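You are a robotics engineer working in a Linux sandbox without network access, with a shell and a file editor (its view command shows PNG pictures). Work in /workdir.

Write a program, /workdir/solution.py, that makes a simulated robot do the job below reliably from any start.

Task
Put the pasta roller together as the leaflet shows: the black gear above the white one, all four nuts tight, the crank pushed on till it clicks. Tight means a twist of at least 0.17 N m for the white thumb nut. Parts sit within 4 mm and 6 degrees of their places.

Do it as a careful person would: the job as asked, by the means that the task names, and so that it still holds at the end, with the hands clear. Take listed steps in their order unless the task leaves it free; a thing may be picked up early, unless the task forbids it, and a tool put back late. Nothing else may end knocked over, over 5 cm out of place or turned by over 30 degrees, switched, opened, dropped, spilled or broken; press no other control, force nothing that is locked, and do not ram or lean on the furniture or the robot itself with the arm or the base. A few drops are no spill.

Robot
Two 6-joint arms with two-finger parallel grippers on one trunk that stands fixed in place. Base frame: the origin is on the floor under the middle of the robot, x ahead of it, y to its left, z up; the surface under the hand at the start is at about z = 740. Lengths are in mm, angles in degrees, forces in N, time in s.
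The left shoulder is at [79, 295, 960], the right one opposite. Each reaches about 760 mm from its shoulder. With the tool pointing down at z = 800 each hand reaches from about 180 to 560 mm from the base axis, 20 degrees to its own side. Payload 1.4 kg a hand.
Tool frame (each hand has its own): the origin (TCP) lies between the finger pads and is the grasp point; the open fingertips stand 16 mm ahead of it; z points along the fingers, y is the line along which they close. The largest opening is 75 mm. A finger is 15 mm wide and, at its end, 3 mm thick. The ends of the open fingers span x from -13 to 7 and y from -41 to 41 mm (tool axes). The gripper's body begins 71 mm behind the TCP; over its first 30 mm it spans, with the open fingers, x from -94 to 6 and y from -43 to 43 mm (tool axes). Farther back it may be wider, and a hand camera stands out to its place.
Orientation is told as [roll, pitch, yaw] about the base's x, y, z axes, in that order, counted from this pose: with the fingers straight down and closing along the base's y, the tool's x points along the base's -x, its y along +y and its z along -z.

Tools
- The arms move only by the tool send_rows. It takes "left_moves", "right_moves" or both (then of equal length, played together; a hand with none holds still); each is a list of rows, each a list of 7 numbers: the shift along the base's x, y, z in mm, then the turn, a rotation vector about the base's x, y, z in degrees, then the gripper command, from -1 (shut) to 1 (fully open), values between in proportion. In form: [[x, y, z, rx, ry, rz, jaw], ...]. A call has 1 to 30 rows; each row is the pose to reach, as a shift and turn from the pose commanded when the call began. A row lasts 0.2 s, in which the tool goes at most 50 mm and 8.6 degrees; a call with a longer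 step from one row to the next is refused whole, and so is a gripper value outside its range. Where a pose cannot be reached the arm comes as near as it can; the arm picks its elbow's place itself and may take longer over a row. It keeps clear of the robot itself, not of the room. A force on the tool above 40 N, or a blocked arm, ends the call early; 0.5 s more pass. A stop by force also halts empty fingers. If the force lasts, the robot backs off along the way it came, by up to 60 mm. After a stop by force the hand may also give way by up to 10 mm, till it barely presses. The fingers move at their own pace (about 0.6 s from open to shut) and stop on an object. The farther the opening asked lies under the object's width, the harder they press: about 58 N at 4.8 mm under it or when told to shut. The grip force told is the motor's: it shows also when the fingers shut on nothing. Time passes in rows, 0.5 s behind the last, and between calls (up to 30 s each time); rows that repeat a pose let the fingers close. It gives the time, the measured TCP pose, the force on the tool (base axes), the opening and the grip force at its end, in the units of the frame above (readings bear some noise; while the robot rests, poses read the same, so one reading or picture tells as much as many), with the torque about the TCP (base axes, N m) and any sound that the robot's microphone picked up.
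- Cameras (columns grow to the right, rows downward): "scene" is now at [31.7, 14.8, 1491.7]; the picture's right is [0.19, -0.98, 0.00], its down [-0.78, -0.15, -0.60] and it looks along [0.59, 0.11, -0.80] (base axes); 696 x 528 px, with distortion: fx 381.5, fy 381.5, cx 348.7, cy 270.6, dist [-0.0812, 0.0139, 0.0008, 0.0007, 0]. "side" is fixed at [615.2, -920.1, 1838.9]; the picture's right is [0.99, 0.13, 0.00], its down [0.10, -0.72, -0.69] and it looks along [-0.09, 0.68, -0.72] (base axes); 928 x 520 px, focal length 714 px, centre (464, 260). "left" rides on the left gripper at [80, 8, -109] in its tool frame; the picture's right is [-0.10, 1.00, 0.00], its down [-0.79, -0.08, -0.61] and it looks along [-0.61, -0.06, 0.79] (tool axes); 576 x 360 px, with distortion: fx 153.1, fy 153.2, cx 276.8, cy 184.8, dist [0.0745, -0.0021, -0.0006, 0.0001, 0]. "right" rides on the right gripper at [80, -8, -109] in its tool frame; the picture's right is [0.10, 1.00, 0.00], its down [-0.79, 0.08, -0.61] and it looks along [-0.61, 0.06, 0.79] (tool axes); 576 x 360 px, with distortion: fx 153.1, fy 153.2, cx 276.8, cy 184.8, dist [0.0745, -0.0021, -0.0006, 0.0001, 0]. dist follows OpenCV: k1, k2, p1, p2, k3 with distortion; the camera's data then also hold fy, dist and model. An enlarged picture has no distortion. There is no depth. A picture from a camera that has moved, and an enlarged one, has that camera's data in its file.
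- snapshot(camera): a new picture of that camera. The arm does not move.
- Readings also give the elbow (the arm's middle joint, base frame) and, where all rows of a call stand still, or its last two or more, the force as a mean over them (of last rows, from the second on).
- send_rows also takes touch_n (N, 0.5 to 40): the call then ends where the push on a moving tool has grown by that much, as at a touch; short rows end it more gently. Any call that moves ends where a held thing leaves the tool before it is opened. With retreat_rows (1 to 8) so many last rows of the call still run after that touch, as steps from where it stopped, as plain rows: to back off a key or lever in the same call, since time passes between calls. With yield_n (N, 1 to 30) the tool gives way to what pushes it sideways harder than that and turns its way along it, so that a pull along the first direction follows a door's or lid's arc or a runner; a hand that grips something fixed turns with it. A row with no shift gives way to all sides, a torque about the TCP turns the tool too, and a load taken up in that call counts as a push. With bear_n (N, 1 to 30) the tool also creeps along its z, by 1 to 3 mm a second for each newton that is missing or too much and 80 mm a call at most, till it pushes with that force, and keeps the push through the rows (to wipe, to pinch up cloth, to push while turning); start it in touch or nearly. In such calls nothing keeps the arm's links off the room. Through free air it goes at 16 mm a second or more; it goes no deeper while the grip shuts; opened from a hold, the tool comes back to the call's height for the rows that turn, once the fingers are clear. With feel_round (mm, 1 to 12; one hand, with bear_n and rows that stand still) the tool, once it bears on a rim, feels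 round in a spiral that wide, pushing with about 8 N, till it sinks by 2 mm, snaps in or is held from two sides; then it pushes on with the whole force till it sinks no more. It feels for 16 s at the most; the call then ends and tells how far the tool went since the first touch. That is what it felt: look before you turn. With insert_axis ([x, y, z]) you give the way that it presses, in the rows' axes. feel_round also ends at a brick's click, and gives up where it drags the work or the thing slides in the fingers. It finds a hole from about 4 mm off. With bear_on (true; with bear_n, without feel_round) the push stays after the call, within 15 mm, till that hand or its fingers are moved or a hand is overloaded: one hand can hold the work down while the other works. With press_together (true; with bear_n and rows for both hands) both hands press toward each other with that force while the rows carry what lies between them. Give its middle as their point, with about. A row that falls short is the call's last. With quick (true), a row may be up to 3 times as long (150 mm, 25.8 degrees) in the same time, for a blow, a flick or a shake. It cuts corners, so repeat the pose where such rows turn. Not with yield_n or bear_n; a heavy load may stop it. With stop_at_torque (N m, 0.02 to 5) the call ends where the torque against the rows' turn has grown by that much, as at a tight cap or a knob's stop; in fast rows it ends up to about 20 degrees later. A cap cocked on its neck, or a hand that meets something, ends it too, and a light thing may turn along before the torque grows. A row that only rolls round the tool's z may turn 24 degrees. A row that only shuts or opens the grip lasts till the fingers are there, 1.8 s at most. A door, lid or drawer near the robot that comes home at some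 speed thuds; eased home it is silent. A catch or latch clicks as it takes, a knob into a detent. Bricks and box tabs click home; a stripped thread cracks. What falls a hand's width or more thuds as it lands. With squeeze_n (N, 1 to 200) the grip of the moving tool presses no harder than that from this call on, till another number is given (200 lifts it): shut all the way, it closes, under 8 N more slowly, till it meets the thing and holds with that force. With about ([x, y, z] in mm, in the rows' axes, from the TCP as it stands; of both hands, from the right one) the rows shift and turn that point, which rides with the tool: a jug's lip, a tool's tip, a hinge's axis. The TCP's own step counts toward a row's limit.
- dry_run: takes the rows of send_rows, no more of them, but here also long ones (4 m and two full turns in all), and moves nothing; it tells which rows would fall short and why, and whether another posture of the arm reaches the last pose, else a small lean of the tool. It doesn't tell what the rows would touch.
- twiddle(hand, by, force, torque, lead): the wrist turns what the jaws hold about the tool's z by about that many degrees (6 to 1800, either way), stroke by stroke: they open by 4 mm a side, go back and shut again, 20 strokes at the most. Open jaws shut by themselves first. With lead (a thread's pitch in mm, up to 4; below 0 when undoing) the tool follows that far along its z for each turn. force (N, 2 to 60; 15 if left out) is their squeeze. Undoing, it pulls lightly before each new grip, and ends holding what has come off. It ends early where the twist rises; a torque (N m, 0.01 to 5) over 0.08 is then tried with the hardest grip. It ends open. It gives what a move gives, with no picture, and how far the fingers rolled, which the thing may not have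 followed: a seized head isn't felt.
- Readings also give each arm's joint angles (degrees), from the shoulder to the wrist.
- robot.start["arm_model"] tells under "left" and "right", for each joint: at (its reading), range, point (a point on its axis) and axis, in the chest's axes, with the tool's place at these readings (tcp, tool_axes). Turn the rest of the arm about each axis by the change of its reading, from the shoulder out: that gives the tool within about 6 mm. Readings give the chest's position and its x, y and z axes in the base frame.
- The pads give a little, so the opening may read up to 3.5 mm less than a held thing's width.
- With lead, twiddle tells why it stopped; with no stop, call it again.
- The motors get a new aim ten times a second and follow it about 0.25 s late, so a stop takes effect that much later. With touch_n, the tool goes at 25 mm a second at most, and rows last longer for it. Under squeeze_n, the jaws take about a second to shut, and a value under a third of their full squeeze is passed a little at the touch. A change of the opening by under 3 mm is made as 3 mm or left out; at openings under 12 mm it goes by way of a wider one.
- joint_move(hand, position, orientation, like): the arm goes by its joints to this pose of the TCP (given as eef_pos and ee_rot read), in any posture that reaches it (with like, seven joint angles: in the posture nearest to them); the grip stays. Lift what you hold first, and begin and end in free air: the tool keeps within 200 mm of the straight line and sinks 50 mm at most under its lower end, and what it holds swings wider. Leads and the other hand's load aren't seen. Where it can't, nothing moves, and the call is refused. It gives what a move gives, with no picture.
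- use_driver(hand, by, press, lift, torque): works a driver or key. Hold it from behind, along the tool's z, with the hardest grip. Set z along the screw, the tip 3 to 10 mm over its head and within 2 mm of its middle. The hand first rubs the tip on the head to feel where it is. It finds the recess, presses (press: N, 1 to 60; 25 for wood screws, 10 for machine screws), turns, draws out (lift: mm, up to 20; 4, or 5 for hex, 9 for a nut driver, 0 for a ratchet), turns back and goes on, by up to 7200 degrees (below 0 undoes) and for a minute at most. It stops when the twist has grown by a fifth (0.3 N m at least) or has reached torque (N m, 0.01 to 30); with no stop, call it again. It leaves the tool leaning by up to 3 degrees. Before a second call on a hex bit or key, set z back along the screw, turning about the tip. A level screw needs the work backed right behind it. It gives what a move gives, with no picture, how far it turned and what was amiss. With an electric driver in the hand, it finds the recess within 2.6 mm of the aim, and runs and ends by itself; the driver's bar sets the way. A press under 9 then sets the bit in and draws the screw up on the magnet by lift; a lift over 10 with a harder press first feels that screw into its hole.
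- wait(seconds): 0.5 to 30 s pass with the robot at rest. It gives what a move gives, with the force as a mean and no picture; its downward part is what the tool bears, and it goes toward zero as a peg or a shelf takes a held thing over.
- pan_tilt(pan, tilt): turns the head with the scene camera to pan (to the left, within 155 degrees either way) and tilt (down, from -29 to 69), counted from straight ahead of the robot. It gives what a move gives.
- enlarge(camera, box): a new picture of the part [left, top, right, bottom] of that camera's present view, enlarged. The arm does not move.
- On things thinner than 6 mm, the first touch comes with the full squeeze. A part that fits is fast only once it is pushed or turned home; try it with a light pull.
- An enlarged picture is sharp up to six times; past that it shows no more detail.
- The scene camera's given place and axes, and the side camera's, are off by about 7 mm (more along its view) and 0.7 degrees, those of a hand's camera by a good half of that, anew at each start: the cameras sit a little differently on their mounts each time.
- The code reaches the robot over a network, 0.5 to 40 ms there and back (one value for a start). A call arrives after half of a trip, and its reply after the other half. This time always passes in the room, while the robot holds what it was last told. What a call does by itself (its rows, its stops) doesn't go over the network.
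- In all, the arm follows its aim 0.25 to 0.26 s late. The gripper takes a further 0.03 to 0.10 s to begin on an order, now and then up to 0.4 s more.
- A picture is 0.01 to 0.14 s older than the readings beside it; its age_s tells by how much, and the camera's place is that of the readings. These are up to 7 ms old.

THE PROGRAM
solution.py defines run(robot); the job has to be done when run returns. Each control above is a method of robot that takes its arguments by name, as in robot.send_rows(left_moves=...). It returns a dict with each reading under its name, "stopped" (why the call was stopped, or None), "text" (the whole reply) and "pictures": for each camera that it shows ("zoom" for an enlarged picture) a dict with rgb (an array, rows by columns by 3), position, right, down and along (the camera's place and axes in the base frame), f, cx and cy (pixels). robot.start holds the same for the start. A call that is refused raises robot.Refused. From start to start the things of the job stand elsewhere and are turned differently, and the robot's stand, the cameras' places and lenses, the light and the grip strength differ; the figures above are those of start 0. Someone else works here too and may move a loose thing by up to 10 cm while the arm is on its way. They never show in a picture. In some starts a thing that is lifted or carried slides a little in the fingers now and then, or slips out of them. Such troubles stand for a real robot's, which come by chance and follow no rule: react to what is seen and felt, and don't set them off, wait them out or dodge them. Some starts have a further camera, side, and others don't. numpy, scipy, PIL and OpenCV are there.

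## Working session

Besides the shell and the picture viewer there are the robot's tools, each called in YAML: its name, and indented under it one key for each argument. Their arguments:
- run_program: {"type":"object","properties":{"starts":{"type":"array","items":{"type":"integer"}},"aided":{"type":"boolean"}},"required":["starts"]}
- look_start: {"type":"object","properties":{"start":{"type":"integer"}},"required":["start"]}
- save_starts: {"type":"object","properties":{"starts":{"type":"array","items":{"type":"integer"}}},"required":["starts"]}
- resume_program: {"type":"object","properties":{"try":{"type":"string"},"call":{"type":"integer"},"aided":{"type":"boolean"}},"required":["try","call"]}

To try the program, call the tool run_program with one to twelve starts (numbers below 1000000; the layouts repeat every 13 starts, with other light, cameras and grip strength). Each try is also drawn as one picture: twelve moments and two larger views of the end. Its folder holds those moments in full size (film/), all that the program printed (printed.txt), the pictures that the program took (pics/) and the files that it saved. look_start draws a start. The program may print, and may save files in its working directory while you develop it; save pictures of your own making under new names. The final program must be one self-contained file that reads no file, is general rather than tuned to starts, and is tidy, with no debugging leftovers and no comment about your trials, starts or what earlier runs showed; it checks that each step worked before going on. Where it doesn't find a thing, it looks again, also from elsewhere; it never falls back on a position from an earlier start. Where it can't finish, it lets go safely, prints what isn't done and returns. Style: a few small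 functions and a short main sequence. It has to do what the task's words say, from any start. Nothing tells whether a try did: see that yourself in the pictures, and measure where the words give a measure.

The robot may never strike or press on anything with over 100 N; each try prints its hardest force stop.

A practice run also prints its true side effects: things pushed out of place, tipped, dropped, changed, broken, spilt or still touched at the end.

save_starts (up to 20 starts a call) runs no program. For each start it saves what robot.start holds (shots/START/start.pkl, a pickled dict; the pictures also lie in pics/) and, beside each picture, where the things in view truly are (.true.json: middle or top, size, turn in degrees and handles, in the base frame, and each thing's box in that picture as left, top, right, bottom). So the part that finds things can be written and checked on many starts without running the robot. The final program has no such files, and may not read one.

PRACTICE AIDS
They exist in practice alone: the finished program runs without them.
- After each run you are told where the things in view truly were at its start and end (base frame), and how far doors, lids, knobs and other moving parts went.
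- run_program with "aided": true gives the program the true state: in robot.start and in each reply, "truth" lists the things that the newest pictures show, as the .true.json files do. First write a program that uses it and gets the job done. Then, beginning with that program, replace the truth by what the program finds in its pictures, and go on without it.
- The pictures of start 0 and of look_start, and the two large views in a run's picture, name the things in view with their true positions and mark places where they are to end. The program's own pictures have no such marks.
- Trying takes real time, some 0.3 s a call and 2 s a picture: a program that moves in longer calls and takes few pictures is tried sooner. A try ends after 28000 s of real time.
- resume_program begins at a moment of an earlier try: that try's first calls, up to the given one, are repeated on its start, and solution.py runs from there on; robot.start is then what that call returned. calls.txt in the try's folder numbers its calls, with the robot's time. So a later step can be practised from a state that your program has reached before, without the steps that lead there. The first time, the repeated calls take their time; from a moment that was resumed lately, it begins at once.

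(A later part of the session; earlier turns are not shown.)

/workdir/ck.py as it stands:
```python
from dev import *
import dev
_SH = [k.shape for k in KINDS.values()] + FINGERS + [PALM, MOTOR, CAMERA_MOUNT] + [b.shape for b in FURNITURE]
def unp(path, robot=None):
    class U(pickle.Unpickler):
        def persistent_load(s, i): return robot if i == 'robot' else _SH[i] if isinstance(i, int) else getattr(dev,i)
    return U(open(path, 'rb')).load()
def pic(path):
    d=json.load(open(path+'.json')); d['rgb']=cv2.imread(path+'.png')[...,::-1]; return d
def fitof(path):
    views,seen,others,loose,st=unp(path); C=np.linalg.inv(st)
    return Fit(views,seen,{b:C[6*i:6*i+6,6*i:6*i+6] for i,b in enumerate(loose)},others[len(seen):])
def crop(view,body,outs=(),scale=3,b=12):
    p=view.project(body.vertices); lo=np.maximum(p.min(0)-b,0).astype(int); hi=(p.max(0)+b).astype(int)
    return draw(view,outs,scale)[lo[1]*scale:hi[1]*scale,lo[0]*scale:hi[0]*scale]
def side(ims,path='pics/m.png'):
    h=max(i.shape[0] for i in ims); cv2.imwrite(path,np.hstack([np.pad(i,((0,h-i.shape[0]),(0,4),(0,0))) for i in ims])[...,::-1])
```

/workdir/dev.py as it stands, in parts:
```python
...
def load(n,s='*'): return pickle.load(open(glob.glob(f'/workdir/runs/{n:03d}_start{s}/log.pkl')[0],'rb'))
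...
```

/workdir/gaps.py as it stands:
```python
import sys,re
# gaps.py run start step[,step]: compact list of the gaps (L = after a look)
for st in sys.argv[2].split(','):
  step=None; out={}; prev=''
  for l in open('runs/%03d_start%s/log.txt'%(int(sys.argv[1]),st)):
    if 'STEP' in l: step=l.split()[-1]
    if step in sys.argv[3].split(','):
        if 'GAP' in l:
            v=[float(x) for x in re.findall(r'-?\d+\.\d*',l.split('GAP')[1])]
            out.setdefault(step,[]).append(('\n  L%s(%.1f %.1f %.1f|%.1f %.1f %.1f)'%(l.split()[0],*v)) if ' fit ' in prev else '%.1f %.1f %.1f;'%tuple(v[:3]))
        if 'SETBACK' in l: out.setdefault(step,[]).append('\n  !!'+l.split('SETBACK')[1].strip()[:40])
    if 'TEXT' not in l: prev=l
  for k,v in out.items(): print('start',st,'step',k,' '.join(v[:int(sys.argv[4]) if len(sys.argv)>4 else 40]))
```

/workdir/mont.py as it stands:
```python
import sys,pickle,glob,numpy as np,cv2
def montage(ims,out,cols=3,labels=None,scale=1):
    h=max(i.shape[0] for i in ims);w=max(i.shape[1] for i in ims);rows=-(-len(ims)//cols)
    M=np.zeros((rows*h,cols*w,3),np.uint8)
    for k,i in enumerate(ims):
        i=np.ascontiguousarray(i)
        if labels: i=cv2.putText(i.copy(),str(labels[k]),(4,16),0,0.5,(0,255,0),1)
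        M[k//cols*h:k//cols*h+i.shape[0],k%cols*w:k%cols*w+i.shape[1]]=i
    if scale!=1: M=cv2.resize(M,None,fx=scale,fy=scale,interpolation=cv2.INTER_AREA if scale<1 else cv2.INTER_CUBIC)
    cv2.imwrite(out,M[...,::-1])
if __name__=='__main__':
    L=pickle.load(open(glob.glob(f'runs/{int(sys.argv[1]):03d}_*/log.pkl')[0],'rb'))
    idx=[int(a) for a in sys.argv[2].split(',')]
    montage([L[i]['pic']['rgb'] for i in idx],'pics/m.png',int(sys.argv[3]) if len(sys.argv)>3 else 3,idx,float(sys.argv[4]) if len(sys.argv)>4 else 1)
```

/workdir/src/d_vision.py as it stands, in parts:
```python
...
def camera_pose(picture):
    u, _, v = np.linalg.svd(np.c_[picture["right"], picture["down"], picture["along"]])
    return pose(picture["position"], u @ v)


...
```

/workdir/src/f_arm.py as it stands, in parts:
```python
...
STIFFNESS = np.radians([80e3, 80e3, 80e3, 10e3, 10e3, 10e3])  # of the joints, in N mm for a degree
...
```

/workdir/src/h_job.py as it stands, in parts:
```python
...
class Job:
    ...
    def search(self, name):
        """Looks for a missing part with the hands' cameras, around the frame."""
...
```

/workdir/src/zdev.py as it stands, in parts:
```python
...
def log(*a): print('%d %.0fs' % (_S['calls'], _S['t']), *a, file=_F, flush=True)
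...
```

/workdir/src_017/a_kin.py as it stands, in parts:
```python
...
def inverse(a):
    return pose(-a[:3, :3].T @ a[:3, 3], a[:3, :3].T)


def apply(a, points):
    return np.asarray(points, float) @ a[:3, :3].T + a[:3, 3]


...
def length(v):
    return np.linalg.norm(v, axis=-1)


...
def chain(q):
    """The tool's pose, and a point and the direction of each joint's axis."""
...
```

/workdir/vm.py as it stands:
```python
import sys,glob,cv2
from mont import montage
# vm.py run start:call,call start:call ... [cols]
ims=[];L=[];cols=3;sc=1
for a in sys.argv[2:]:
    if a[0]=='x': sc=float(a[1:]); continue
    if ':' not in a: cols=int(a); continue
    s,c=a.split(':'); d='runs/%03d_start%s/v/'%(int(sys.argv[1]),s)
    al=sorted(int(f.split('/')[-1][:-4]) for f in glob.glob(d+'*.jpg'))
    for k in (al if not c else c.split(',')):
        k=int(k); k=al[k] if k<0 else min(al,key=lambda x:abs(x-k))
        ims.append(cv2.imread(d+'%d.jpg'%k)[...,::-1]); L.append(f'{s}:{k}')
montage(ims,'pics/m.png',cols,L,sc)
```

```bash
cd /workdir && ./lg 18 14 381 419 'CK|STEP|CONFIRM|TEXT' | cut -c1-140; grep -h "plan bridge" runs/018_*/log.txt | cut -c1-230 | sed 's/array//g; s/  */ /g' | grep "\[6[0-9][0-9]\. 3" | cut -c1-200
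```

```text
381 597s fit left frame f380 score 0.78/0.75 [-0.32 -0.38 -0.17 0.12 -0.17 0] [-0.35 -0.31 -0 -0 0 0.03]
381 597s fit left bridge f380 score 0.88/0.88 [0.17 1.07 1.66 0.91 0.24 0.45]
382 602s go l 21 [663 361 791] err [-2.8 1.6 -3.9] w 41.0 F [1 -0 0] M 0.02
384 603s fit left bridge f546 score 0.67/0.66 [-0.4 0.7 2.88 -0.16 0.31 -0.02] [-0.47 -0.15 0.01 0 -0 0.13]
385 606s go l 8 [673 361 767] err [-2.6 -0.8 -1.3] w 41.0 F [-7 0 3] M -0.01
386 608s go l 8 [675 361 767] err [-2.7 -0.1 -2.5] w 41.0 F [-6 0 4] M -0.01
387 610s go l 12 [673 361 785] err [0.1 -1 -2.4] w 41.0 F [-12 0 2] M -0.04
389 612s fit left bridge f507 score 0.70/0.70 [-5.7 -1.34 0.01 0 -0 -0.2]
389 612s fit left bridge f507 score 0.72/0.70 [-0.56 0.93 0.69 -0.1 0.05 0.04] [0.55 0.9 0.01 0 -0 -0.12]
390 616s go l 15 [658 360 792] err [-3.5 -1 -8.2] w 41.0 F [1 0 1] M -0.05
392 617s fit left bridge f549 score 0.69/0.67 [-0.29 -0.49 0.91 0.04 0.07 0.01] [0.07 0.25 0.01 0 -0 -0.09]
393 619s go l 9 [668 360 767] err [-1.6 -0.5 -2.1] w 41.0 F [0 -1 3] M 0.03
394 622s go l 12 [668 360 785] err [-0.9 -0.2 -1.8] w 41.0 F [-8 -0 1] M 0.0
396 623s fit left bridge f518 score 0.70/0.70 [-5.99 -0.16 0.01 0 -0 0.09]
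396 623s fit left bridge f518 score 0.71/0.69 [-0.26 0.39 0.41 -0.04 0.01 0.01] [0.19 0.33 0.01 -0 -0 -0.03]
397 628s go l 16 [652 360 792] err [-5.6 0.2 -8.6] w 41.0 F [-5 -1 2] M 0.02
399 629s fit left bridge f559 score 0.69/0.67 [-0.36 0.09 0.7 -0.07 0.01 -0.02] [-0.32 0.19 0.01 0 -0 -0.09]
400 631s go l 9 [661 361 767] err [-1 0.9 -1.6] w 41.0 F [0 -0 2] M 0.04
401 634s go l 12 [662 361 785] err [-0.2 -1.2 -1.4] w 41.0 F [-7 -0 1] M -0.05
403 635s fit left bridge f516 score 0.68/0.68 [-4.86 -1.29 0.01 0 -0 -0.32]
403 635s fit left bridge f516 score 0.69/0.68 [-0.03 0.56 0.42 -0.01 0.03 -0] [-0.19 0.42 0 -0 -0 0]
404 640s go l 16 [646 360 792] err [-3.7 -1.9 -8.1] w 41.0 F [2 -0 1] M 0.01
406 641s fit left bridge f549 score 0.70/0.67 [-0.43 -0.5 0.87 0.02 0.03 0.06] [-0.23 0.17 0.01 0 -0 0.01]
407 643s go l 9 [656 360 767] err [-1.7 1.4 -2.3] w 41.0 F [-4 -0 3] M 0.01
408 645s go l 8 [658 359 769] err [-3.5 0.8 -3.7] w 41.0 F [-7 -0 4] M 0.04
409 648s go l 11 [656 360 785] err [-0.5 -0.5 -1.8] w 41.0 F [-8 -1 -0] M -0.02
411 649s fit left bridge f517 score 0.69/0.69 [-6.58 -1.52 0.01 -0 -0 -0.17]
411 649s fit left bridge f517 score 0.69/0.66 [0.02 0.87 -0 -0.09 -0.07 0.01] [-0.04 0.88 0 -0 -0 -0.05]
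412 653s go l 15 [640 359 792] err [-5.2 -0.6 -9.2] w 41.0 F [-0 0 1] M 0.01
414 654s fit left bridge f553 score 0.72/0.68 [-0.2 -0.09 0.71 0.02 -0.02 -0.03] [-0.24 0.2 0.01 0 -0 -0.12]
415 657s go l 9 [650 359 767] err [-1.5 0.1 -2.3] w 41.0 F [3 0 4] M -0.03
416 660s go l 12 [650 359 785] err [0.7 -0.4 -1.6] w 41.0 F [-1 -0 1] M -0.03
418 661s fit left bridge f521 score 0.70/0.70 [-6.23 -1.31 -0 -0 0 -0.14]
418 661s fit left bridge f521 score 0.70/0.66 [-0.09 0.59 -0.32 -0.03 -0.11 -0.02] [0.26 0.69 0 -0 0 -0]
```

View /workdir/runs/018_start14/film.png

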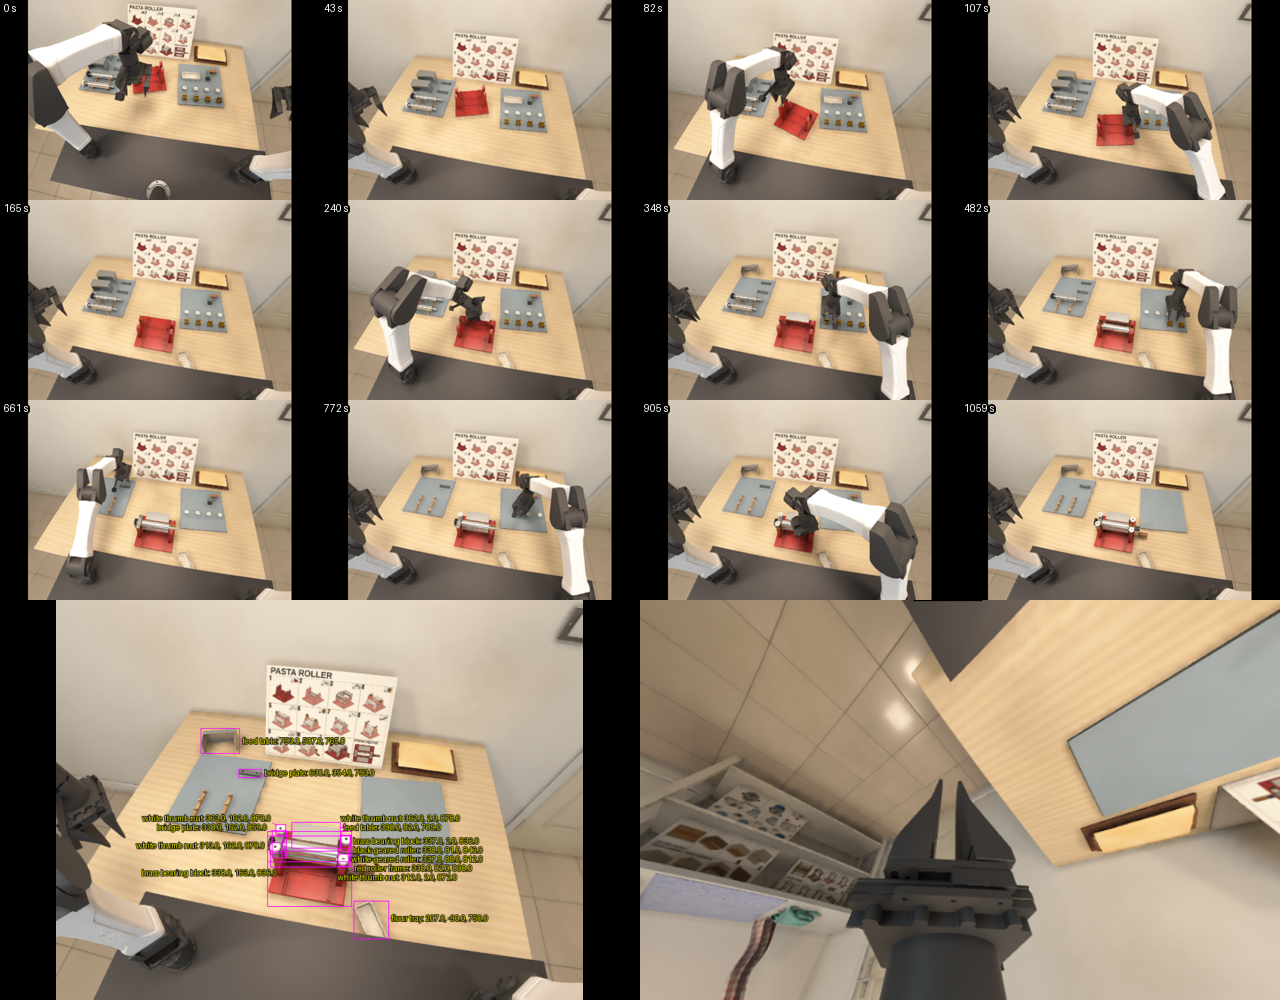

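```bash
cd /workdir && python vm.py 18 13:45,48,64 18:99,115 13:470 3; ./lg 18 13 10 33 'TEXT' | cut -c1-130; grep -h "plan bridge" runs/018_*/log.txt | sed 's/array//g; s/  */ /g; s/[(),]//g' | grep "bridge \[6" | cut -c1-170
```

```text
10 10s STEP 0
11 10s found frame [512 111 809 -0 0 72 80]
12 10s found mat [553 422 744 0 -0 2 82] [567 -188 744 -0 0 -2 77]
14 10s found feed table [583 485 785 0 -0 92 82] [672 489 785 0 -0 92 76]
14 10s found black roller [510 419 769 -0 -0 -88 80]
14 10s found white roller [440 425 769 -0 -0 -88 73]
14 10s found tray [611 -128 758 -0 -0 89 93]
14 10s found crank [628 -260 759 -0 0 -92 76]
14 10s found bridge [669 353 753 0 -0 2 86] [588 350 753 0 -0 2 85]
14 10s found block [450 -151 765 -0 -0 89 80] [448 -217 765 -0 -0 88 78] [452 -85 765 -0 -0 89 77] [446 -283 765 -0 -0 88 76]
14 10s found nut [517 -153 756 0 0 0 87] [516 -219 756 -0 0 0 87] [519 -87 756 0 0 0 84] [514 -285 756 0 0 0 81]
15 22s go r 11 [339 -239 933] err [-0.6 0.5 -0.5] w 75.1 F [3 -0 1] M 0.04
17 23s fit right mat f342 score 0.77/0.71 [-7.37 2.95 -6.91 0.14 -3.02 0.34] [1.29 0.84 0.01 -0 -0 -0.03]
18 26s go r 13 [542 -146 973] err [-0 0.9 -1.9] w 75.1 F [-6 -2 -2] M 0.02
20 28s fit right mat f276 score 0.73/0.77 [-1.54 -3.05 8.06 -0.3 0.12 -0.15] [-4.03 0.86 0.03 -0 -0 -0.07]
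21 31s go r 15 [344 -48 933] err [-0.5 -0.8 -1.4] w 75.1 F [4 3 1] M -0.04
23 32s fit right mat f277 score 0.87/0.72 [1.58 -1.22 0.42 0.25 -0.09 0.08] [2.59 0.31 -0 -0 0 -0.09]
24 36s go r 13 [211 -465 1012] err [-0.6 -1 -1.2] w 75.1 F [3 -0 0] M -0.06
25 38s go l 10 [337 370 933] err [-2.3 -0.3 -1.6] w 75.1 F [2 0 1] M 0.01
27 40s fit left mat f377 score 0.86/0.78 [-5.33 5.96 -9.52 -0.51 -4.94 -7.48] [0.8 -2.9 0 -0 0 0.03]
28 43s go l 13 [556 402 982] err [-1.9 0.3 -1.6] w 75.1 F [-4 -1 -1] M -0.01
30 44s fit left mat f280 score 0.61/0.69 [7.36 2.08 13.18 -0.58 -0.24 0.1] [1.36 1.4 -0.02 0 0 -0.22]
31 48s go l 15 [424 209 935] err [-1.5 -0.7 0.3] w 75.1 F [5 -1 1] M 0.02
33 49s fit left mat f280 score 0.94/0.83 [1.4 -1.61 1.8 -0.95 -0.2 0.11] [-2.84 1.09 0 0 -0 0.17]
33 49s CK 1
33 49s STEP 1
33 49s plan frame [523 113 809] 'left' 16 [-80  -28.66 73.83] [0  0.21 -0.98] 'q' [-13. 56. 60. 57. -2. -12] 'to' [399. 108. 740] 
```

View /workdir/pics/m.png

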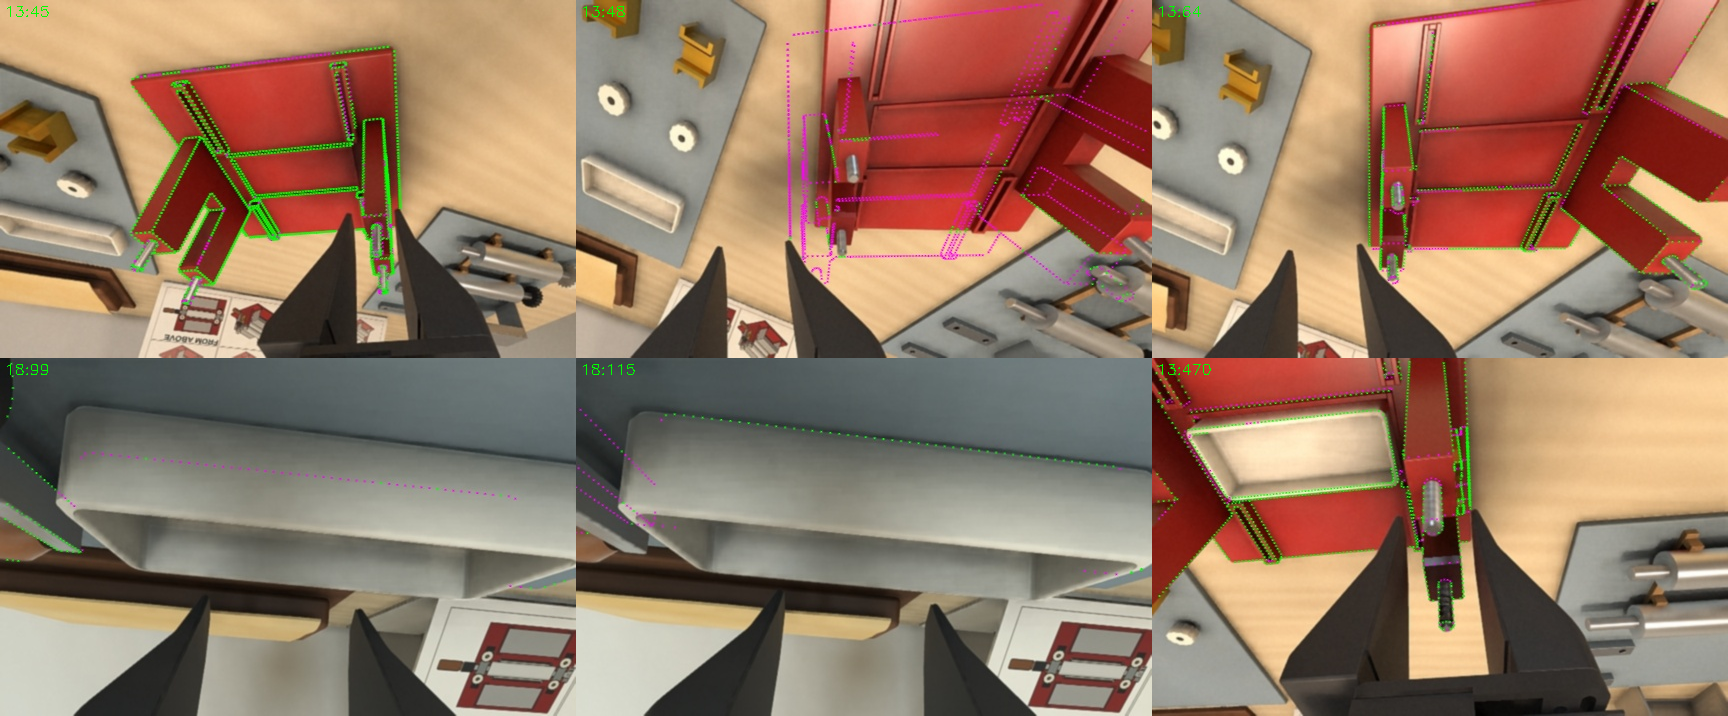

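```bash
cd /workdir && DQ='\0' ./lg 18 13 34 125 'TEXT|plan|grip|GAP|go r|fit right' | sed 's/ w [0-9.]*//; s/ M .*//' | cut -c1-130; python - <<'E'
from ck import *
for k in (1,2,3,10,17):
    job,_=unp(f'runs/018_start13/ck{k}.pkl'); a=job.arms[0]; print(k,a.errors[:18].round(1),a.friction)
E
```

```text
34 52s go l 9 [502 204 907] err [-0.1 0 -2.3] dq [-0.02 0.23 0.1 -0.14 0.11 0.21] F [-6 1 -1]
36 53s fit left frame f276 score 0.85/0.85 [-0.38 -1.01 0.28 -0.35 0.05 0.07] [-1.04 -0.27 0 0 -0 -0.07]
37 55s go l 10 [521 199 814] err [-2.1 0.7 -1.5] dq [0.05 0.01 0.31 0.13 -0.07 -0.02] F [-1 2 3]
39 62s go l 24 [337 167 813] err [6.1 4.5 -1.9] dq [0.09 0.41 -0.13 -0.66 2.36 2] F [22 -1 -0]
42 67s go l 6 [333 160 889] err [0.9 0.2 -0.6] dq [0.17 0.22 -0.12 -0.09 -0.14 -0.09] F [-2 1 -3]
45 69s fit left frame f266 score 0.75/0.75 [-1.7 2.63 -0.06 -0.01 0.03 0.65]
45 69s fit left frame f266 score 0.81/0.81 [0.16 -0 0.66 0.49 -0.37 -0.1] [1.4 1.01 0 -0 0 0.1]
46 73s go l 16 [465 15 911] err [-4.2 1.9 -14.6] dq [-0.04 2.25 -1.08 1.36 -0.06 0.17] F [6 -2 1]
48 74s fit left frame f273 score 0.13/0.13 [-0.74 -2.38 0.62 0.4 -0.51 0.02] [-2.52 0.02 -0 -0 0 -0.33]
48 74s SETBACK the frame does not show where it was
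51 80s go l 17 [209 472 1010] err [-1.9 -1.3 -8.7] dq [-0.25 0.08 1.97 -1.25 0.6 0.02] F [-0 -1 -2]
62 88s go l 14 [466 15 911] err [-3.1 -0.8 -7.3] dq [-0.14 1.25 -0.78 0.85 -0.3 0.45] F [4 -2 2]
64 89s fit left frame f277 score 0.65/0.65 [-2.4 -3.72 -7.69 1.82 -1.29 0.33] [-0.67 -0.68 -0 -0.01 0.01 0.26]
65 92s go l 13 [434 33 817] err [2.7 -4.8 11.9] dq [-0.1 -1.74 0.55 -0.62 -0.63 0.83] F [-5 2 5]
66 94s go l 7 [432 36 815] err [0.8 -3.2 8.2] dq [-0.23 -0.75 -0.5 0.41 -0.23 -0.12] F [1 -3 6]
67 96s go l 7 [433 36 811] err [0.8 -3.4 11.1] dq [-0.22 -1.07 -0.55 0.73 -0.26 0.34] F [-6 4 4]
69 102s go l 16 [312 9 821] err [-2.7 8.8 1.5] dq [-0.2 -0.56 0.54 0.95 1.33 -3.7] F [19 2 -3]
72 106s go l 6 [312 16 901] err [-0.7 1.3 1] dq [0.1 -0.36 0.36 0.02 -0.08 -0.1] F [-0 0 -2]
75 108s fit left frame f274 score 0.51/0.51 [-1.16 6.99 0.04 0.01 0 1.39]
75 108s fit left frame f274 score 0.87/0.87 [0.55 1.33 6.18 -0.73 0.71 -0.11] [-2.45 -4.28 0.01 0 -0 -1.45]
76 111s go l 12 [328 178 915] err [1.5 -1 -1.1] dq [-0.21 0.41 -0.33 -0.11 0.24 -0.03] F [3 -1 0]
78 112s fit left frame f287 score 0.89/0.89 [-0.89 -0.28 0.34 -0.21 -0.07 -0.06] [-0.32 -1.21 0 -0 -0 -0.11]
79 116s go l 12 [327 178 819] err [-1.2 -0.3 0.1] dq [-0.02 -0.1 0.18 0.02 -0.22 -0.14] F [1 -1 0]
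81 119s go l 6 [308 167 818] err [-12.4 1.6 0.9] dq [-0.12 -0.21 0.65 2.11 -0.43 1.94] F [13 8 -3]
84 124s go l 7 [303 168 903] err [-0.1 -1 -0.6] dq [-0.09 0.39 -0.31 0.23 -0.18 -0.05] F [-0 -1 -3]
87 125s fit left frame f283 score 0.83/0.83 [0.5 -0.14 0.11 -0.01 -0.03 -0.22]
87 125s fit left frame f283 score 0.89/0.89 [0.03 0.17 0.84 -0.13 -0.04 -0.01] [-0.74 -0.15 0 -0 -0 -0.02]
87 125s CK 2
87 125s STEP 2
88 133s go l 14 [207 470 1006] err [-0.7 1.1 0.8] dq [-0.01 -0.04 -0.17 0.07 0.4 -0.22] F [1 2 1]
102 165s go l 27 [314 -82 796] err [-2.8 1.7 -5.7] dq [-0.15 0.48 0.43 -0.2 -0.17 -0.09] F [2 -2 1]
104 166s fit left tray f359 score 0.75/0.75 [-1.56 -4.99 5.38 0.41 -0.69 -0.07] [0.08 1.88 0 -0 0 0.16]
105 169s go l 8 [315 -84 766] err [-2.4 2.5 -3.9] dq [-0.13 0.27 0.46 -0.09 0.04 0.22] F [0 0 2]
106 171s go l 8 [316 -86 769] err [-1.1 2.7 -3.8] dq [-0.02 0.35 0.3 -0.01 0.18 -0.02] F [-0 0 1]
108 174s go l 5 [316 -84 785] err [0.5 -0.1 1.3] dq [0.08 0.11 -0.55 0.57 -0.09 -0.04] F [-1 1 -1]
110 175s fit left tray f350 score 0.57/0.57 [-0.51 -0.33 0.77 -0.03 0.5 -0.29]
110 175s fit left tray f350 score 0.57/0.57 [-0.62 -0.31 0.86 0 0.55 -0.28]
111 181s go l 25 [331 126 797] err [0.5 1 -1.2] dq [-0.04 0.49 -0.36 0.23 0.52 0.37] F [0 -2 2]
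113 182s fit left frame f350 score 0.72/0.72 [-1.56 -0.85 0.32 -0.04 -0.05 0.07] [-0.55 0.34 0 0 0 0.06]
114 183s go l 5 [336 122 788] err [-2.2 1.6 -2.8] dq [0.06 0.49 0.03 0.24 -0.16 -0.01] F [-3 0 1]
115 185s go l 6 [336 121 778] err [-1.7 0.2 2.9] dq [-0.03 -0.16 -0.49 1.3 -0.24 -0.09] F [1 -0 8]
116 188s go l 9 [334 122 777] err [-0.8 1 3] dq [-0.07 -0.3 -0.3 1.02 0.3 0.2] F [2 -1 3]
117 190s go l 10 [326 130 777] err [1.2 -0.6 1.9] dq [-0.14 -0.16 -0.25 0.26 0.35 -0.07] F [4 -4 1]
118 192s go l 7 [328 128 774] err [-0.1 0.2 2.2] dq [-0.07 -0.41 0.1 0.22 0.18 -0.04] F [-1 -1 5]
119 193s go l 1 [328 128 777] err [1.1 -1.6 -0.5] dq [0.01 0.24 -0.33 -0.07 -0.25 -0.04] F [-1 0 6]
122 196s go l 4 [330 127 801] err [-0.6 0.9 -0.1] dq [0.11 -0.27 0.44 -0.3 -0.11 -0.02] F [0 -1 -2]
124 197s fit left frame f363 score 0.68/0.64 [-0.33 0.17 -0.11 -0.18 -0.03 -0.08] [-0.18 -0.09 -0 -0 0 -0.12]
124 197s fit left tray f363 score 0.86/0.86 [-0.62 -0.45 -0.58 0.13 0.59 -0.05]
124 197s CONFIRM tray 0.86 208 [-0.62 -0.45 -0.58 0.13 0.59 -0.05]
124 197s CK 3
124 197s STEP 3
125 205s go l 23 [549 425 855] err [-1.5 -0.2 -3.4] dq [0.02 0.35 0.04 0.15 0.07 0.21] F [1 0 1]
1 [  0.8   2.1  -1.4  -4.    0.5   6.4 -21.2   0.    3.5  -0.   -1.4   0.1   1.1  -0.1  -0.3  -0.2  -0.3  -0.1] [1. 1. 1. 1. 1. 1.]
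2 [  0.7   1.6  -0.8  -4.1   1.8   6.5 -20.   -1.2  -0.5  -0.7  -1.9  -0.2   0.2  -0.9   0.1   0.2   0.1  -0.1] [1.15 1.31 0.86 1.04 1.   1.06]
3 [  0.5   1.7  -0.5  -4.5   1.3   6.7 -20.7   0.6   0.7  -0.4  -1.9  -0.1  -1.1  -1.3  -0.4   0.1  -0.2  -0.1] [1.15 1.18 0.86 1.11 1.   1.06]
10 [  0.2   1.5  -0.1  -4.9   1.3   7.1 -20.1   3.6   0.8  -0.1  -1.5  -0.2  -1.2   0.1  -2.6   0.1  -0.1  -0.1] [1.52 1.11 1.15 1.58 0.85 1.08]
17 [  0.2   1.6  -0.2  -5.    1.2   7.1 -20.2   3.6   0.9  -0.1  -1.6  -0.1  -1.2  -0.2  -2.8  -0.   -0.1  -0.1] [1.52 1.26 1.11 1.49 0.85 1.08]
```

```bash
cd /workdir && cat > sway.py <<'E'
from ck import *
import re
for d in sorted(glob.glob('runs/%03d_start*'%int(sys.argv[1]))):
    job,_=unp(d+'/ck1.pkl'); M=pickle.load(open(d+'/mov.pkl','rb')); L=open(d+'/log.txt').read().split('\n'); k=-1; out=[]; seen=set()
    for l in L:
        if '  go ' in l: k+=1; cg=int(l.split()[0])
        if '  fit ' in l:
            c=int(l.split()[0])
            if c in seen or c!=cg+2 or c<12: continue
            seen.add(c); v=unp(glob.glob(d+f'/v/{c}_*.pkl')[0])[0][0]; a=[a for a in job.arms if a.name==M[k][0]][0]
            if v.camera.name!=a.name: continue
            out.append((length((v.told@inverse(a.mount)-a.shoulder@chain(M[k][8])[0])[:3,3]),c))
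    e=np.array([o[0] for o in out]); print(d[-7:],len(e),np.percentile(e,[50,75,90]),[(round(float(a),1),c) for a,c in sorted(out)[::-1][:8]])
E
python sway.py 18; python - <<'E'
import json,glob
for f in sorted(glob.glob('/workdir/runs/018_start13/pics/*.json'))[14:30]:
    d=json.load(open(f)); print(f[-14:],d.get('age_s'),d['position'])
E
```

```text
start13 105 [0.79 1.1  1.47] [(3.8, 48), (2.6, 583), (2.5, 64), (2.1, 104), (1.8, 799), (1.7, 729), (1.7, 763), (1.6, 725)]
start14 75 [0.78 1.21 1.54] [(2.9, 147), (2.0, 508), (1.9, 329), (1.8, 98), (1.7, 252), (1.7, 94), (1.6, 399), (1.6, 579)]
start17 70 [1.24 1.67 1.9 ] [(2.3, 405), (2.0, 414), (2.0, 105), (2.0, 99), (2.0, 428), (1.9, 420), (1.9, 287), (1.9, 365)]
start18 73 [0.84 1.43 1.68] [(2.4, 365), (2.0, 251), (2.0, 324), (1.8, 41), (1.8, 499), (1.7, 293), (1.7, 491), (1.7, 521)]
start19 73 [0.9  1.24 1.5 ] [(1.8, 96), (1.7, 225), (1.7, 477), (1.7, 386), (1.6, 330), (1.6, 400), (1.5, 485), (1.5, 392)]
start21 69 [0.59 1.01 1.37] [(2.1, 93), (1.5, 192), (1.5, 381), (1.5, 308), (1.4, 295), (1.4, 258), (1.4, 311), (1.4, 228)]
start22 71 [1.   1.69 1.99] [(2.6, 411), (2.6, 87), (2.2, 323), (2.2, 92), (2.1, 297), (2.1, 109), (2.0, 291), (2.0, 286)]
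start23 73 [0.7  1.17 1.59] [(2.2, 88), (2.1, 94), (1.9, 345), (1.8, 287), (1.8, 351), (1.6, 276), (1.6, 224), (1.6, 445)]
/031_zoom.json 0.037 [223.2, 349.8, 1007.3]
/035_zoom.json 0.038 [538.0, 294.8, 1060.4]
/039_zoom.json 0.035 [330.1, 241.8, 1025.1]
/042_zoom.json 0.043 [422.5, 254.3, 999.7]
/054_zoom.json 0.028 [236.3, 136.3, 977.0]
/058_zoom.json 0.03 [381.8, 5.3, 1001.8]
/066_zoom.json 0.033 [29.6, 13.4, 1488.9]
/067_zoom.json 0.036 [29.6, 13.4, 1488.9]
/068_zoom.json 0.046 [29.6, 13.4, 1488.9]
/069_zoom.json 0.039 [29.6, 13.4, 1488.9]
/070_zoom.json 0.048 [29.6, 13.4, 1488.9]
/071_zoom.json 0.017 [29.6, 13.4, 1488.9]
/072_zoom.json 0.047 [29.6, 13.4, 1488.9]
/076_zoom.json 0.037 [381.1, 5.4, 1008.3]
/090_zoom.json 0.034 [241.4, 54.7, 1014.4]
/093_zoom.json 0.046 [260.9, 209.3, 1029.7]
```

```bash
cd /workdir && cat > tq.py <<'E'
from ck import *
d='runs/%03d_start%s'%(int(sys.argv[1]),sys.argv[2]); M=pickle.load(open(d+'/mov.pkl','rb')); C=[int(l.split()[0]) for l in open(d+'/log.txt') if '  go ' in l]
for c,m in zip(C,M):
    if int(sys.argv[3])<=c<=int(sys.argv[4]):
        T,P,A=chain(m[8]); F=m[9]; tau=np.cross(A,T[:3,3]-P)@F[:3]+A@F[3:]*1000
        print(c,m[0][0],'q',m[8].round(),'read-aim',m[8]-m[5],'from F',tau/STIFFNESS,m[4].round())
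E
python tq.py 18 13 34 88; ./lg 18 13 40 72 | grep TEXT; sed -n 42,52p runs/018_start13/calls.txt
```

```text
34 l q [-12.  48.  54.  71.  -2. -13.] read-aim [-0.24 -0.7   0.7  -0.44  0.47  0.61] from F [0.04 0.58 1.16 7.89 0.13 0.35] [ 1.  1. -1.  1. -1. -1.]
37 l q [-13.  56.  60.  57.  -3. -13.] read-aim [ 0.27 -0.95 -0.26  0.43  0.11 -0.42] from F [ 0.52 -0.87 -0.25  1.8   1.48 -0.24] [-1.  1.  1. -1. -1.  1.]
39 l q [-23.  22. 119.  35.   9.  43.] read-aim [  2.43   0.29  -4.19 -20.47  11.22   2.72] from F [  2.02  -1.78  -5.34 -25.    11.17   3.22] [-0. -1.  1. -1.  1.  1.]
42 l q [-25.  12. 113.  50.   9.  46.] read-aim [ 0.39  0.88  0.46 -0.44 -0.5  -0.49] from F [-0.09  0.65  0.96  2.72 -0.32 -0.62] [-1. -1. -1.  1.  1.  1.]
46 l q [-30.  65.  25.  88.  -2.  52.] read-aim [ 0.22  1.16 -0.51  1.36  0.36 -0.25] from F [ 0.6  -0.56 -0.87 -7.65  1.54  0.94] [-1.  1. -1.  1. -1.  1.]
51 l q [ 45.  -2. 102.  81.   1.   0.] read-aim [-0.5   0.64  1.45 -0.84  0.25  0.44] from F [-0.12  0.23  0.47  0.58 -0.72  0.21] [ 1. -1.  1. -1.  1. -1.]
54 r q [-45.  -2. 100.  82.  -0.   0.] read-aim [ 0.18 -0.33  0.88 -0.44 -0.45 -0.27] from F [ 0.16  0.13  0.34  1.17  1.01 -0.32] [-1.  0. -1.  1.  1.  1.]
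62 l q [-30.  64.  26.  88.  -2.  52.] read-aim [ 0.11  0.17 -0.2   0.85  0.12  0.02] from F [ 0.36 -0.69 -0.78 -5.55  0.44  0.54] [-1.  1. -1.  1. -1.  1.]
65 l q [-30.  60.  52.  73.  -3.  53.] read-aim [-0.36 -2.74  0.05 -0.2  -1.04  0.63] from F [-0.45 -1.43 -0.03  6.38  0.11 -0.98] [ 1.  1.  1. -1.  1.  0.]
66 l q [-30.  59.  55.  72.  -2.  52.] read-aim [-0.48 -1.74 -0.92  0.78 -0.64  0.3 ] from F [-0.45 -2.49 -1.75 -4.88 -0.61  1.34] [ 1.  1.  1. -1.  1. -1.]
67 l q [-30.  59.  54.  72.  -2.  52.] read-aim [ 0.04 -2.06 -0.04  1.15 -0.62 -0.08] from F [-0.1  -0.93  0.53  8.78  0.25 -1.19] [-1.  1. -1. -1.  1.  1.]
69 l q [-43.  40.  88.  57.  -2.  31.] read-aim [  4.     0.23  -1.95 -14.18  14.95  -4.55] from F [  3.75  -0.63  -2.78 -18.41  16.38  -4.33] [-1. -1.  1. -1. -1.  0.]
72 l q [-43.  35.  78.  71.  -2.  31.] read-aim [ 0.35  0.6   0.86 -0.41  0.32 -0.28] from F [ 0.    0.52  0.32 -0.62  0.55  0.03] [-1. -1. -1.  1. -1.  0.]
76 l q [-21.  20.  97.  68.  -1.   9.] read-aim [-0.46  1.14 -0.88  0.34 -0.04  0.4 ] from F [-0.01 -0.11 -0.63 -3.72 -0.31  0.36] [ 1. -1.  1. -1.  1. -1.]
79 l q [-21.  27. 110.  48.  -2.   9.] read-aim [-0.27 -0.82 -0.3   0.46  0.15  0.28] from F [-0.21 -0.1  -0.27 -1.19 -0.7   0.36] [ 1.  1.  1. -1. -1. -1.]
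81 l q [-23.  24. 115.  48.  -3.  19.] read-aim [  3.16   0.09  -2.37 -13.47  13.46  -0.58] from F [  2.82  -0.65  -2.46 -15.88  14.5   -0.15] [-1. -1.  1. -1. -1.  1.]
84 l q [-23.  17. 104.  65.  -3.  19.] read-aim [-0.28  1.1   0.18 -0.22  0.17  0.27] from F [-0.16  0.42  0.3  -1.26 -0.4   0.38] [ 1. -1. -1.  1. -1. -1.]
88 l q [ 45.  -2. 100.  82.   0.  -0.] read-aim [-0.27  0.63  0.3  -0.29  0.05  0.21] from F [ 0.06  0.   -0.42 -2.54  0.06 -0.04] [ 1. -1. -1.  1.  1. -1.]
42 67.4 s send_rows
43 68.1 s joint_move
44 69.2 s wait
45 69.2 s enlarge
46 73.4 s send_rows
47 74.4 s wait
48 74.4 s enlarge
49 75.6 s wait
50 76.3 s joint_move
51 80.4 s send_rows
52 81.4 s wait
```

```bash
cd /workdir && cat > conf.py <<'E'
import glob,re,sys,numpy as np
np.set_printoptions(precision=1,suppress=True,linewidth=200)
D={}
for d in sorted(sum([glob.glob('runs/%03d_start*'%int(n)) for n in sys.argv[1:]],[])):
    for l in open(d+'/log.txt'):
        if ' STEP ' in l: st=l.split()[-1]; n=0
        m=re.search(r'CONFIRM (.*) ([\d.]+) (\d+) \[(.*)\]',l)
        if m:
            n+=1; D.setdefault((int(st) if n==1 or m[1]!='nut' else 20,m[1]),[]).append([100*float(m[2]),int(m[3]),*map(float,m[4].split())])
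for k,v in sorted(D.items()): v=np.array(v); print(k,len(v),'min',v.min(0),'max',v.max(0))
E
python conf.py 18; python gaps.py 18 13,14,17,18,19,21,22,23 17 44 | cut -c1-260
```

```text
(2, 'tray') 6 min [ 74.  201.   -0.6  -0.6  -0.7   0.    0.5  -0.1] max [ 86.  225.    0.9   0.5  -0.5   0.3   0.6   0.1]
(3, 'feed table') 7 min [ 75.  146.   -0.2  -0.2  -0.8  -0.2  -1.8  -0.4] max [ 92.  174.    2.2   1.2   1.1   0.6   0.1   0.8]
(5, 'block') 8 min [ 73.  104.   -0.1  -0.2  -2.2  -0.3  -3.7  -1.3] max [ 89.  179.    5.4   0.7   2.2   0.5   0.2   0.5]
(6, 'block') 8 min [60.  95.  -5.3 -0.4 -2.9 -1.5 -0.9 -0.3] max [ 83.  135.    4.3   1.3   2.5   0.4   3.7   2.4]
(7, 'white roller') 8 min [ 65.  179.   -2.3  -0.5  -2.1  -0.   -1.9  -1. ] max [ 78.  195.    1.6   0.1   1.8   0.    1.4   0.2]
(8, 'block') 8 min [ 69.  157.   -0.1  -1.9  -0.8  -1.1  -0.5  -0.3] max [ 79.  216.    0.3   0.5   2.1   0.9   0.1   0.5]
(9, 'block') 8 min [ 63.  200.   -0.7   0.1  -1.2  -1.8  -0.5  -0.3] max [ 75.  288.    0.    1.7   0.9   1.5   0.8   0.6]
(10, 'black roller') 8 min [ 58.  220.   -0.6  -0.3  -4.6  -0.1  -3.9  -2.2] max [ 76.  250.    0.4   1.1   0.7   0.2   1.   -0.2]
(11, 'bridge') 8 min [ 86.  197.   -0.4  -1.4  -2.3  -2.3  -0.4  -0.1] max [ 90.  223.    0.2   1.1   2.5   2.1   0.8   0.5]
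(12, 'bridge') 6 min [ 81.  171.    0.1   0.2   0.9   0.7  -1.   -0.3] max [ 88.  224.    0.4   2.3   2.6   1.9   0.2   0.1]
(13, 'nut') 8 min [ 63.  188.   -0.7  -0.8  -1.2  -4.1  -1.4  -0.6] max [ 78.  190.    0.2   1.1   1.1   3.1   3.    0.4]
(14, 'nut') 8 min [ 72.  187.   -0.5  -2.   -0.   -3.   -2.8  -0.2] max [ 78.  189.    1.2   0.8   2.2   3.3   0.2   0.2]
(15, 'nut') 8 min [ 65.  187.   -0.2  -1.1  -0.7  -3.7  -1.4  -0.5] max [ 78.  189.    0.4   0.9   0.5   3.5   0.7   0.3]
(16, 'nut') 8 min [ 71.  187.   -0.4  -0.3  -0.7   0.3  -2.4  -0.2] max [ 80.  189.    0.5   1.6   1.2   4.1   1.3   0.4]
(17, 'crank') 8 min [ 20.  112.   -5.   -0.7  -3.3  -1.1  -1.5  -1.7] max [ 51.  232.    4.8   3.8   0.7   8.4   3.9   4.1]
(20, 'nut') 8 min [ 68.  187.   -0.7  -0.4  -0.8  -1.1  -2.4  -0.1] max [ 78.  189.    0.7   1.5   1.5   3.2   3.5   0.4]
start 13 step 17 
  L885(3.0 0.5 21.5|-1.3 -0.6 -0.5) 2.6 -2.6 10.4; 1.3 -0.6 10.8; 0.1 -0.6 2.1; -1.6 1.5 -3.4; -1.1 -0.7 -3.5; 0.1 0.8 -10.9; 0.7 1.2 -16.8; 0.2 0.6 -20.1; 0.5 0.0 -23.0;
start 14 step 17 
  L639(4.4 -1.9 16.9|-1.3 -0.2 -0.2) 2.3 -2.6 6.2; 0.1 1.5 7.5; 1.1 -0.4 0.2; -2.4 0.1 -4.5; 0.3 -0.2 -16.1; 0.1 -0.7 -16.8; -0.3 -1.1 -20.1; -0.6 -2.1 -22.9;
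start 17 step 17 
  L532(2.7 -0.5 19.1|-1.2 0.1 0.1) 2.7 -1.6 7.0; 0.6 -1.8 8.1; 0.6 -0.6 8.0; 0.6 -0.0 0.6; -3.5 1.2 -3.8; -1.3 1.1 -4.2; 1.3 -1.0 -14.7; 0.9 0.8 -16.0; 0.7 0.9 -19.1; 0.6 1.4 -22.1;
start 18 step 17 
  L582(0.8 -2.9 19.2|-2.1 -0.7 -0.5) 3.2 -2.2 8.6; 0.4 -0.3 8.4; 1.1 -0.3 2.0; -1.6 1.1 -3.9; -2.0 -0.8 -13.2; 0.1 0.5 -15.0; -0.5 0.3 -18.7; -2.1 0.1 -21.9;
start 19 step 17 
  L539(4.0 -0.8 19.1|0.7 0.4 -0.3) 3.8 -0.4 7.6; 0.8 -1.0 7.9; 1.3 0.2 0.9; -1.7 0.1 -3.7; 1.5 0.0 -15.9; 1.2 0.4 -17.0; -0.0 0.6 -19.9; -0.2 1.2 -21.4; -1.0 1.3 -23.7;
start 21 step 17 
  L517(3.2 -0.3 18.1|-1.5 -0.9 -0.6) 1.9 -1.9 9.4; 1.5 0.5 8.4; 0.7 0.4 0.9; -0.8 -0.1 -4.0; 0.8 1.1 -15.0; 0.6 1.4 -16.1; 0.1 0.8 -19.5; 0.3 0.2 -22.8;
start 22 step 17 
  L526(3.7 -0.6 19.9|-2.3 -1.0 -0.5) 4.1 -1.2 9.4; 1.2 1.1 8.0; 0.6 -0.4 0.6; -4.7 2.4 -4.2; -1.8 0.7 -3.8; 1.9 -0.8 -15.3; 1.4 1.5 -16.0; -0.9 2.0 -20.1; -0.7 1.9 -22.6;
start 23 step 17 
  L497(5.5 -1.2 17.7|0.2 0.3 -0.6) 3.4 0.8 6.0; -0.3 -0.1 5.0; 1.6 -0.9 1.8; -2.7 0.7 -3.1; 0.1 -0.3 -3.2; 0.0 0.6 -3.1; -0.1 -2.4 -3.5; 
  L506(0.1 -1.3 -1.1|0.1 -0.2 -0.1) 0.2 0.4 -1.7; -0.9 -1.4 -1.3; -0.0 -0.3 -1.6; 0.2 0.9 -1.8; 
  L512(-0.3 0.3 -0.9|0.3 -0.2 -0.0) 1.2 -0.8 -0.5; 0.5 1.1 0.0; -2.4 -2.9 -0.3; 2.0 3.1 -12.6; 1.7 2.3 10.9; 
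  L519(1.8 1.5 8.1|-0.3 0.6 -0.2) 1.2 -0.5 5.5; 1.5 -0.6 -1.2; -3.1 0.5 -3.3; 0.9 0.4 -3.5; -3.0 -0.7 -3.5; -2.2 -0.6 -3.7; 
  L527(-2.1 0.5 -1.2|0.2 -0.6 -0.0) 0.5 -0.8 -0.8; 0.3 0.9 -1.0; -3.1 -2.4 -1.1; -1.5 -1.3 -0.9; 
  L533(-1.5 -1.1 -1.2|-0.1 -0.4 -0.3) 0.9 -0.3 -1.3; -1.8 2.4 -1.8; -1.3 -5.1 -1.4; 0.2 -2.3 -1.6; 
  !!the crank does not go in -2.2 -2.2 10.7; 80.2 236.4 194.1; 88.4 234.4 194.6; 
  L565(4.2 -0.2 16.6|-0.2 0.3 -0.3) 3.9 -1.8 6.5; 0.5 0.1 5.3; 1.4 -0.7 -0.4;
```

```bash
cd /workdir && python - <<'E'
from ck import *
ims=[]
for cam in ('side','scene'):
    p=pic('start0/pics/000_'+cam); T=inverse(camera_pose(p)); im=np.ascontiguousarray(pickle.load(open('shots/0/start.pkl','rb'))['pictures'][cam]['rgb'])
    K=np.array([[p['f'],0,p['cx']],[0,p['f'],p['cy']],[0,0,1.]]); D=np.array(p.get('dist',[0]*5),float)
    for (x,z),col in (((195,900),(255,0,0)),((140,860),(0,255,0)),((150,740),(0,0,255))):
        P=np.array([(x,y,z) for y in range(-450,451,50)],float); uv=cv2.projectPoints(apply(T,P),np.zeros(3),np.zeros(3),K,D)[0][:,0]
        for u in uv: cv2.circle(im,tuple(u.round().astype(int)),1,col,-1)
    ims.append(im)
ims[0]=cv2.resize(ims[0][60:460,80:560],None,fx=2,fy=2,interpolation=cv2.INTER_CUBIC); side(ims)
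E
```

```text
(no output)
```

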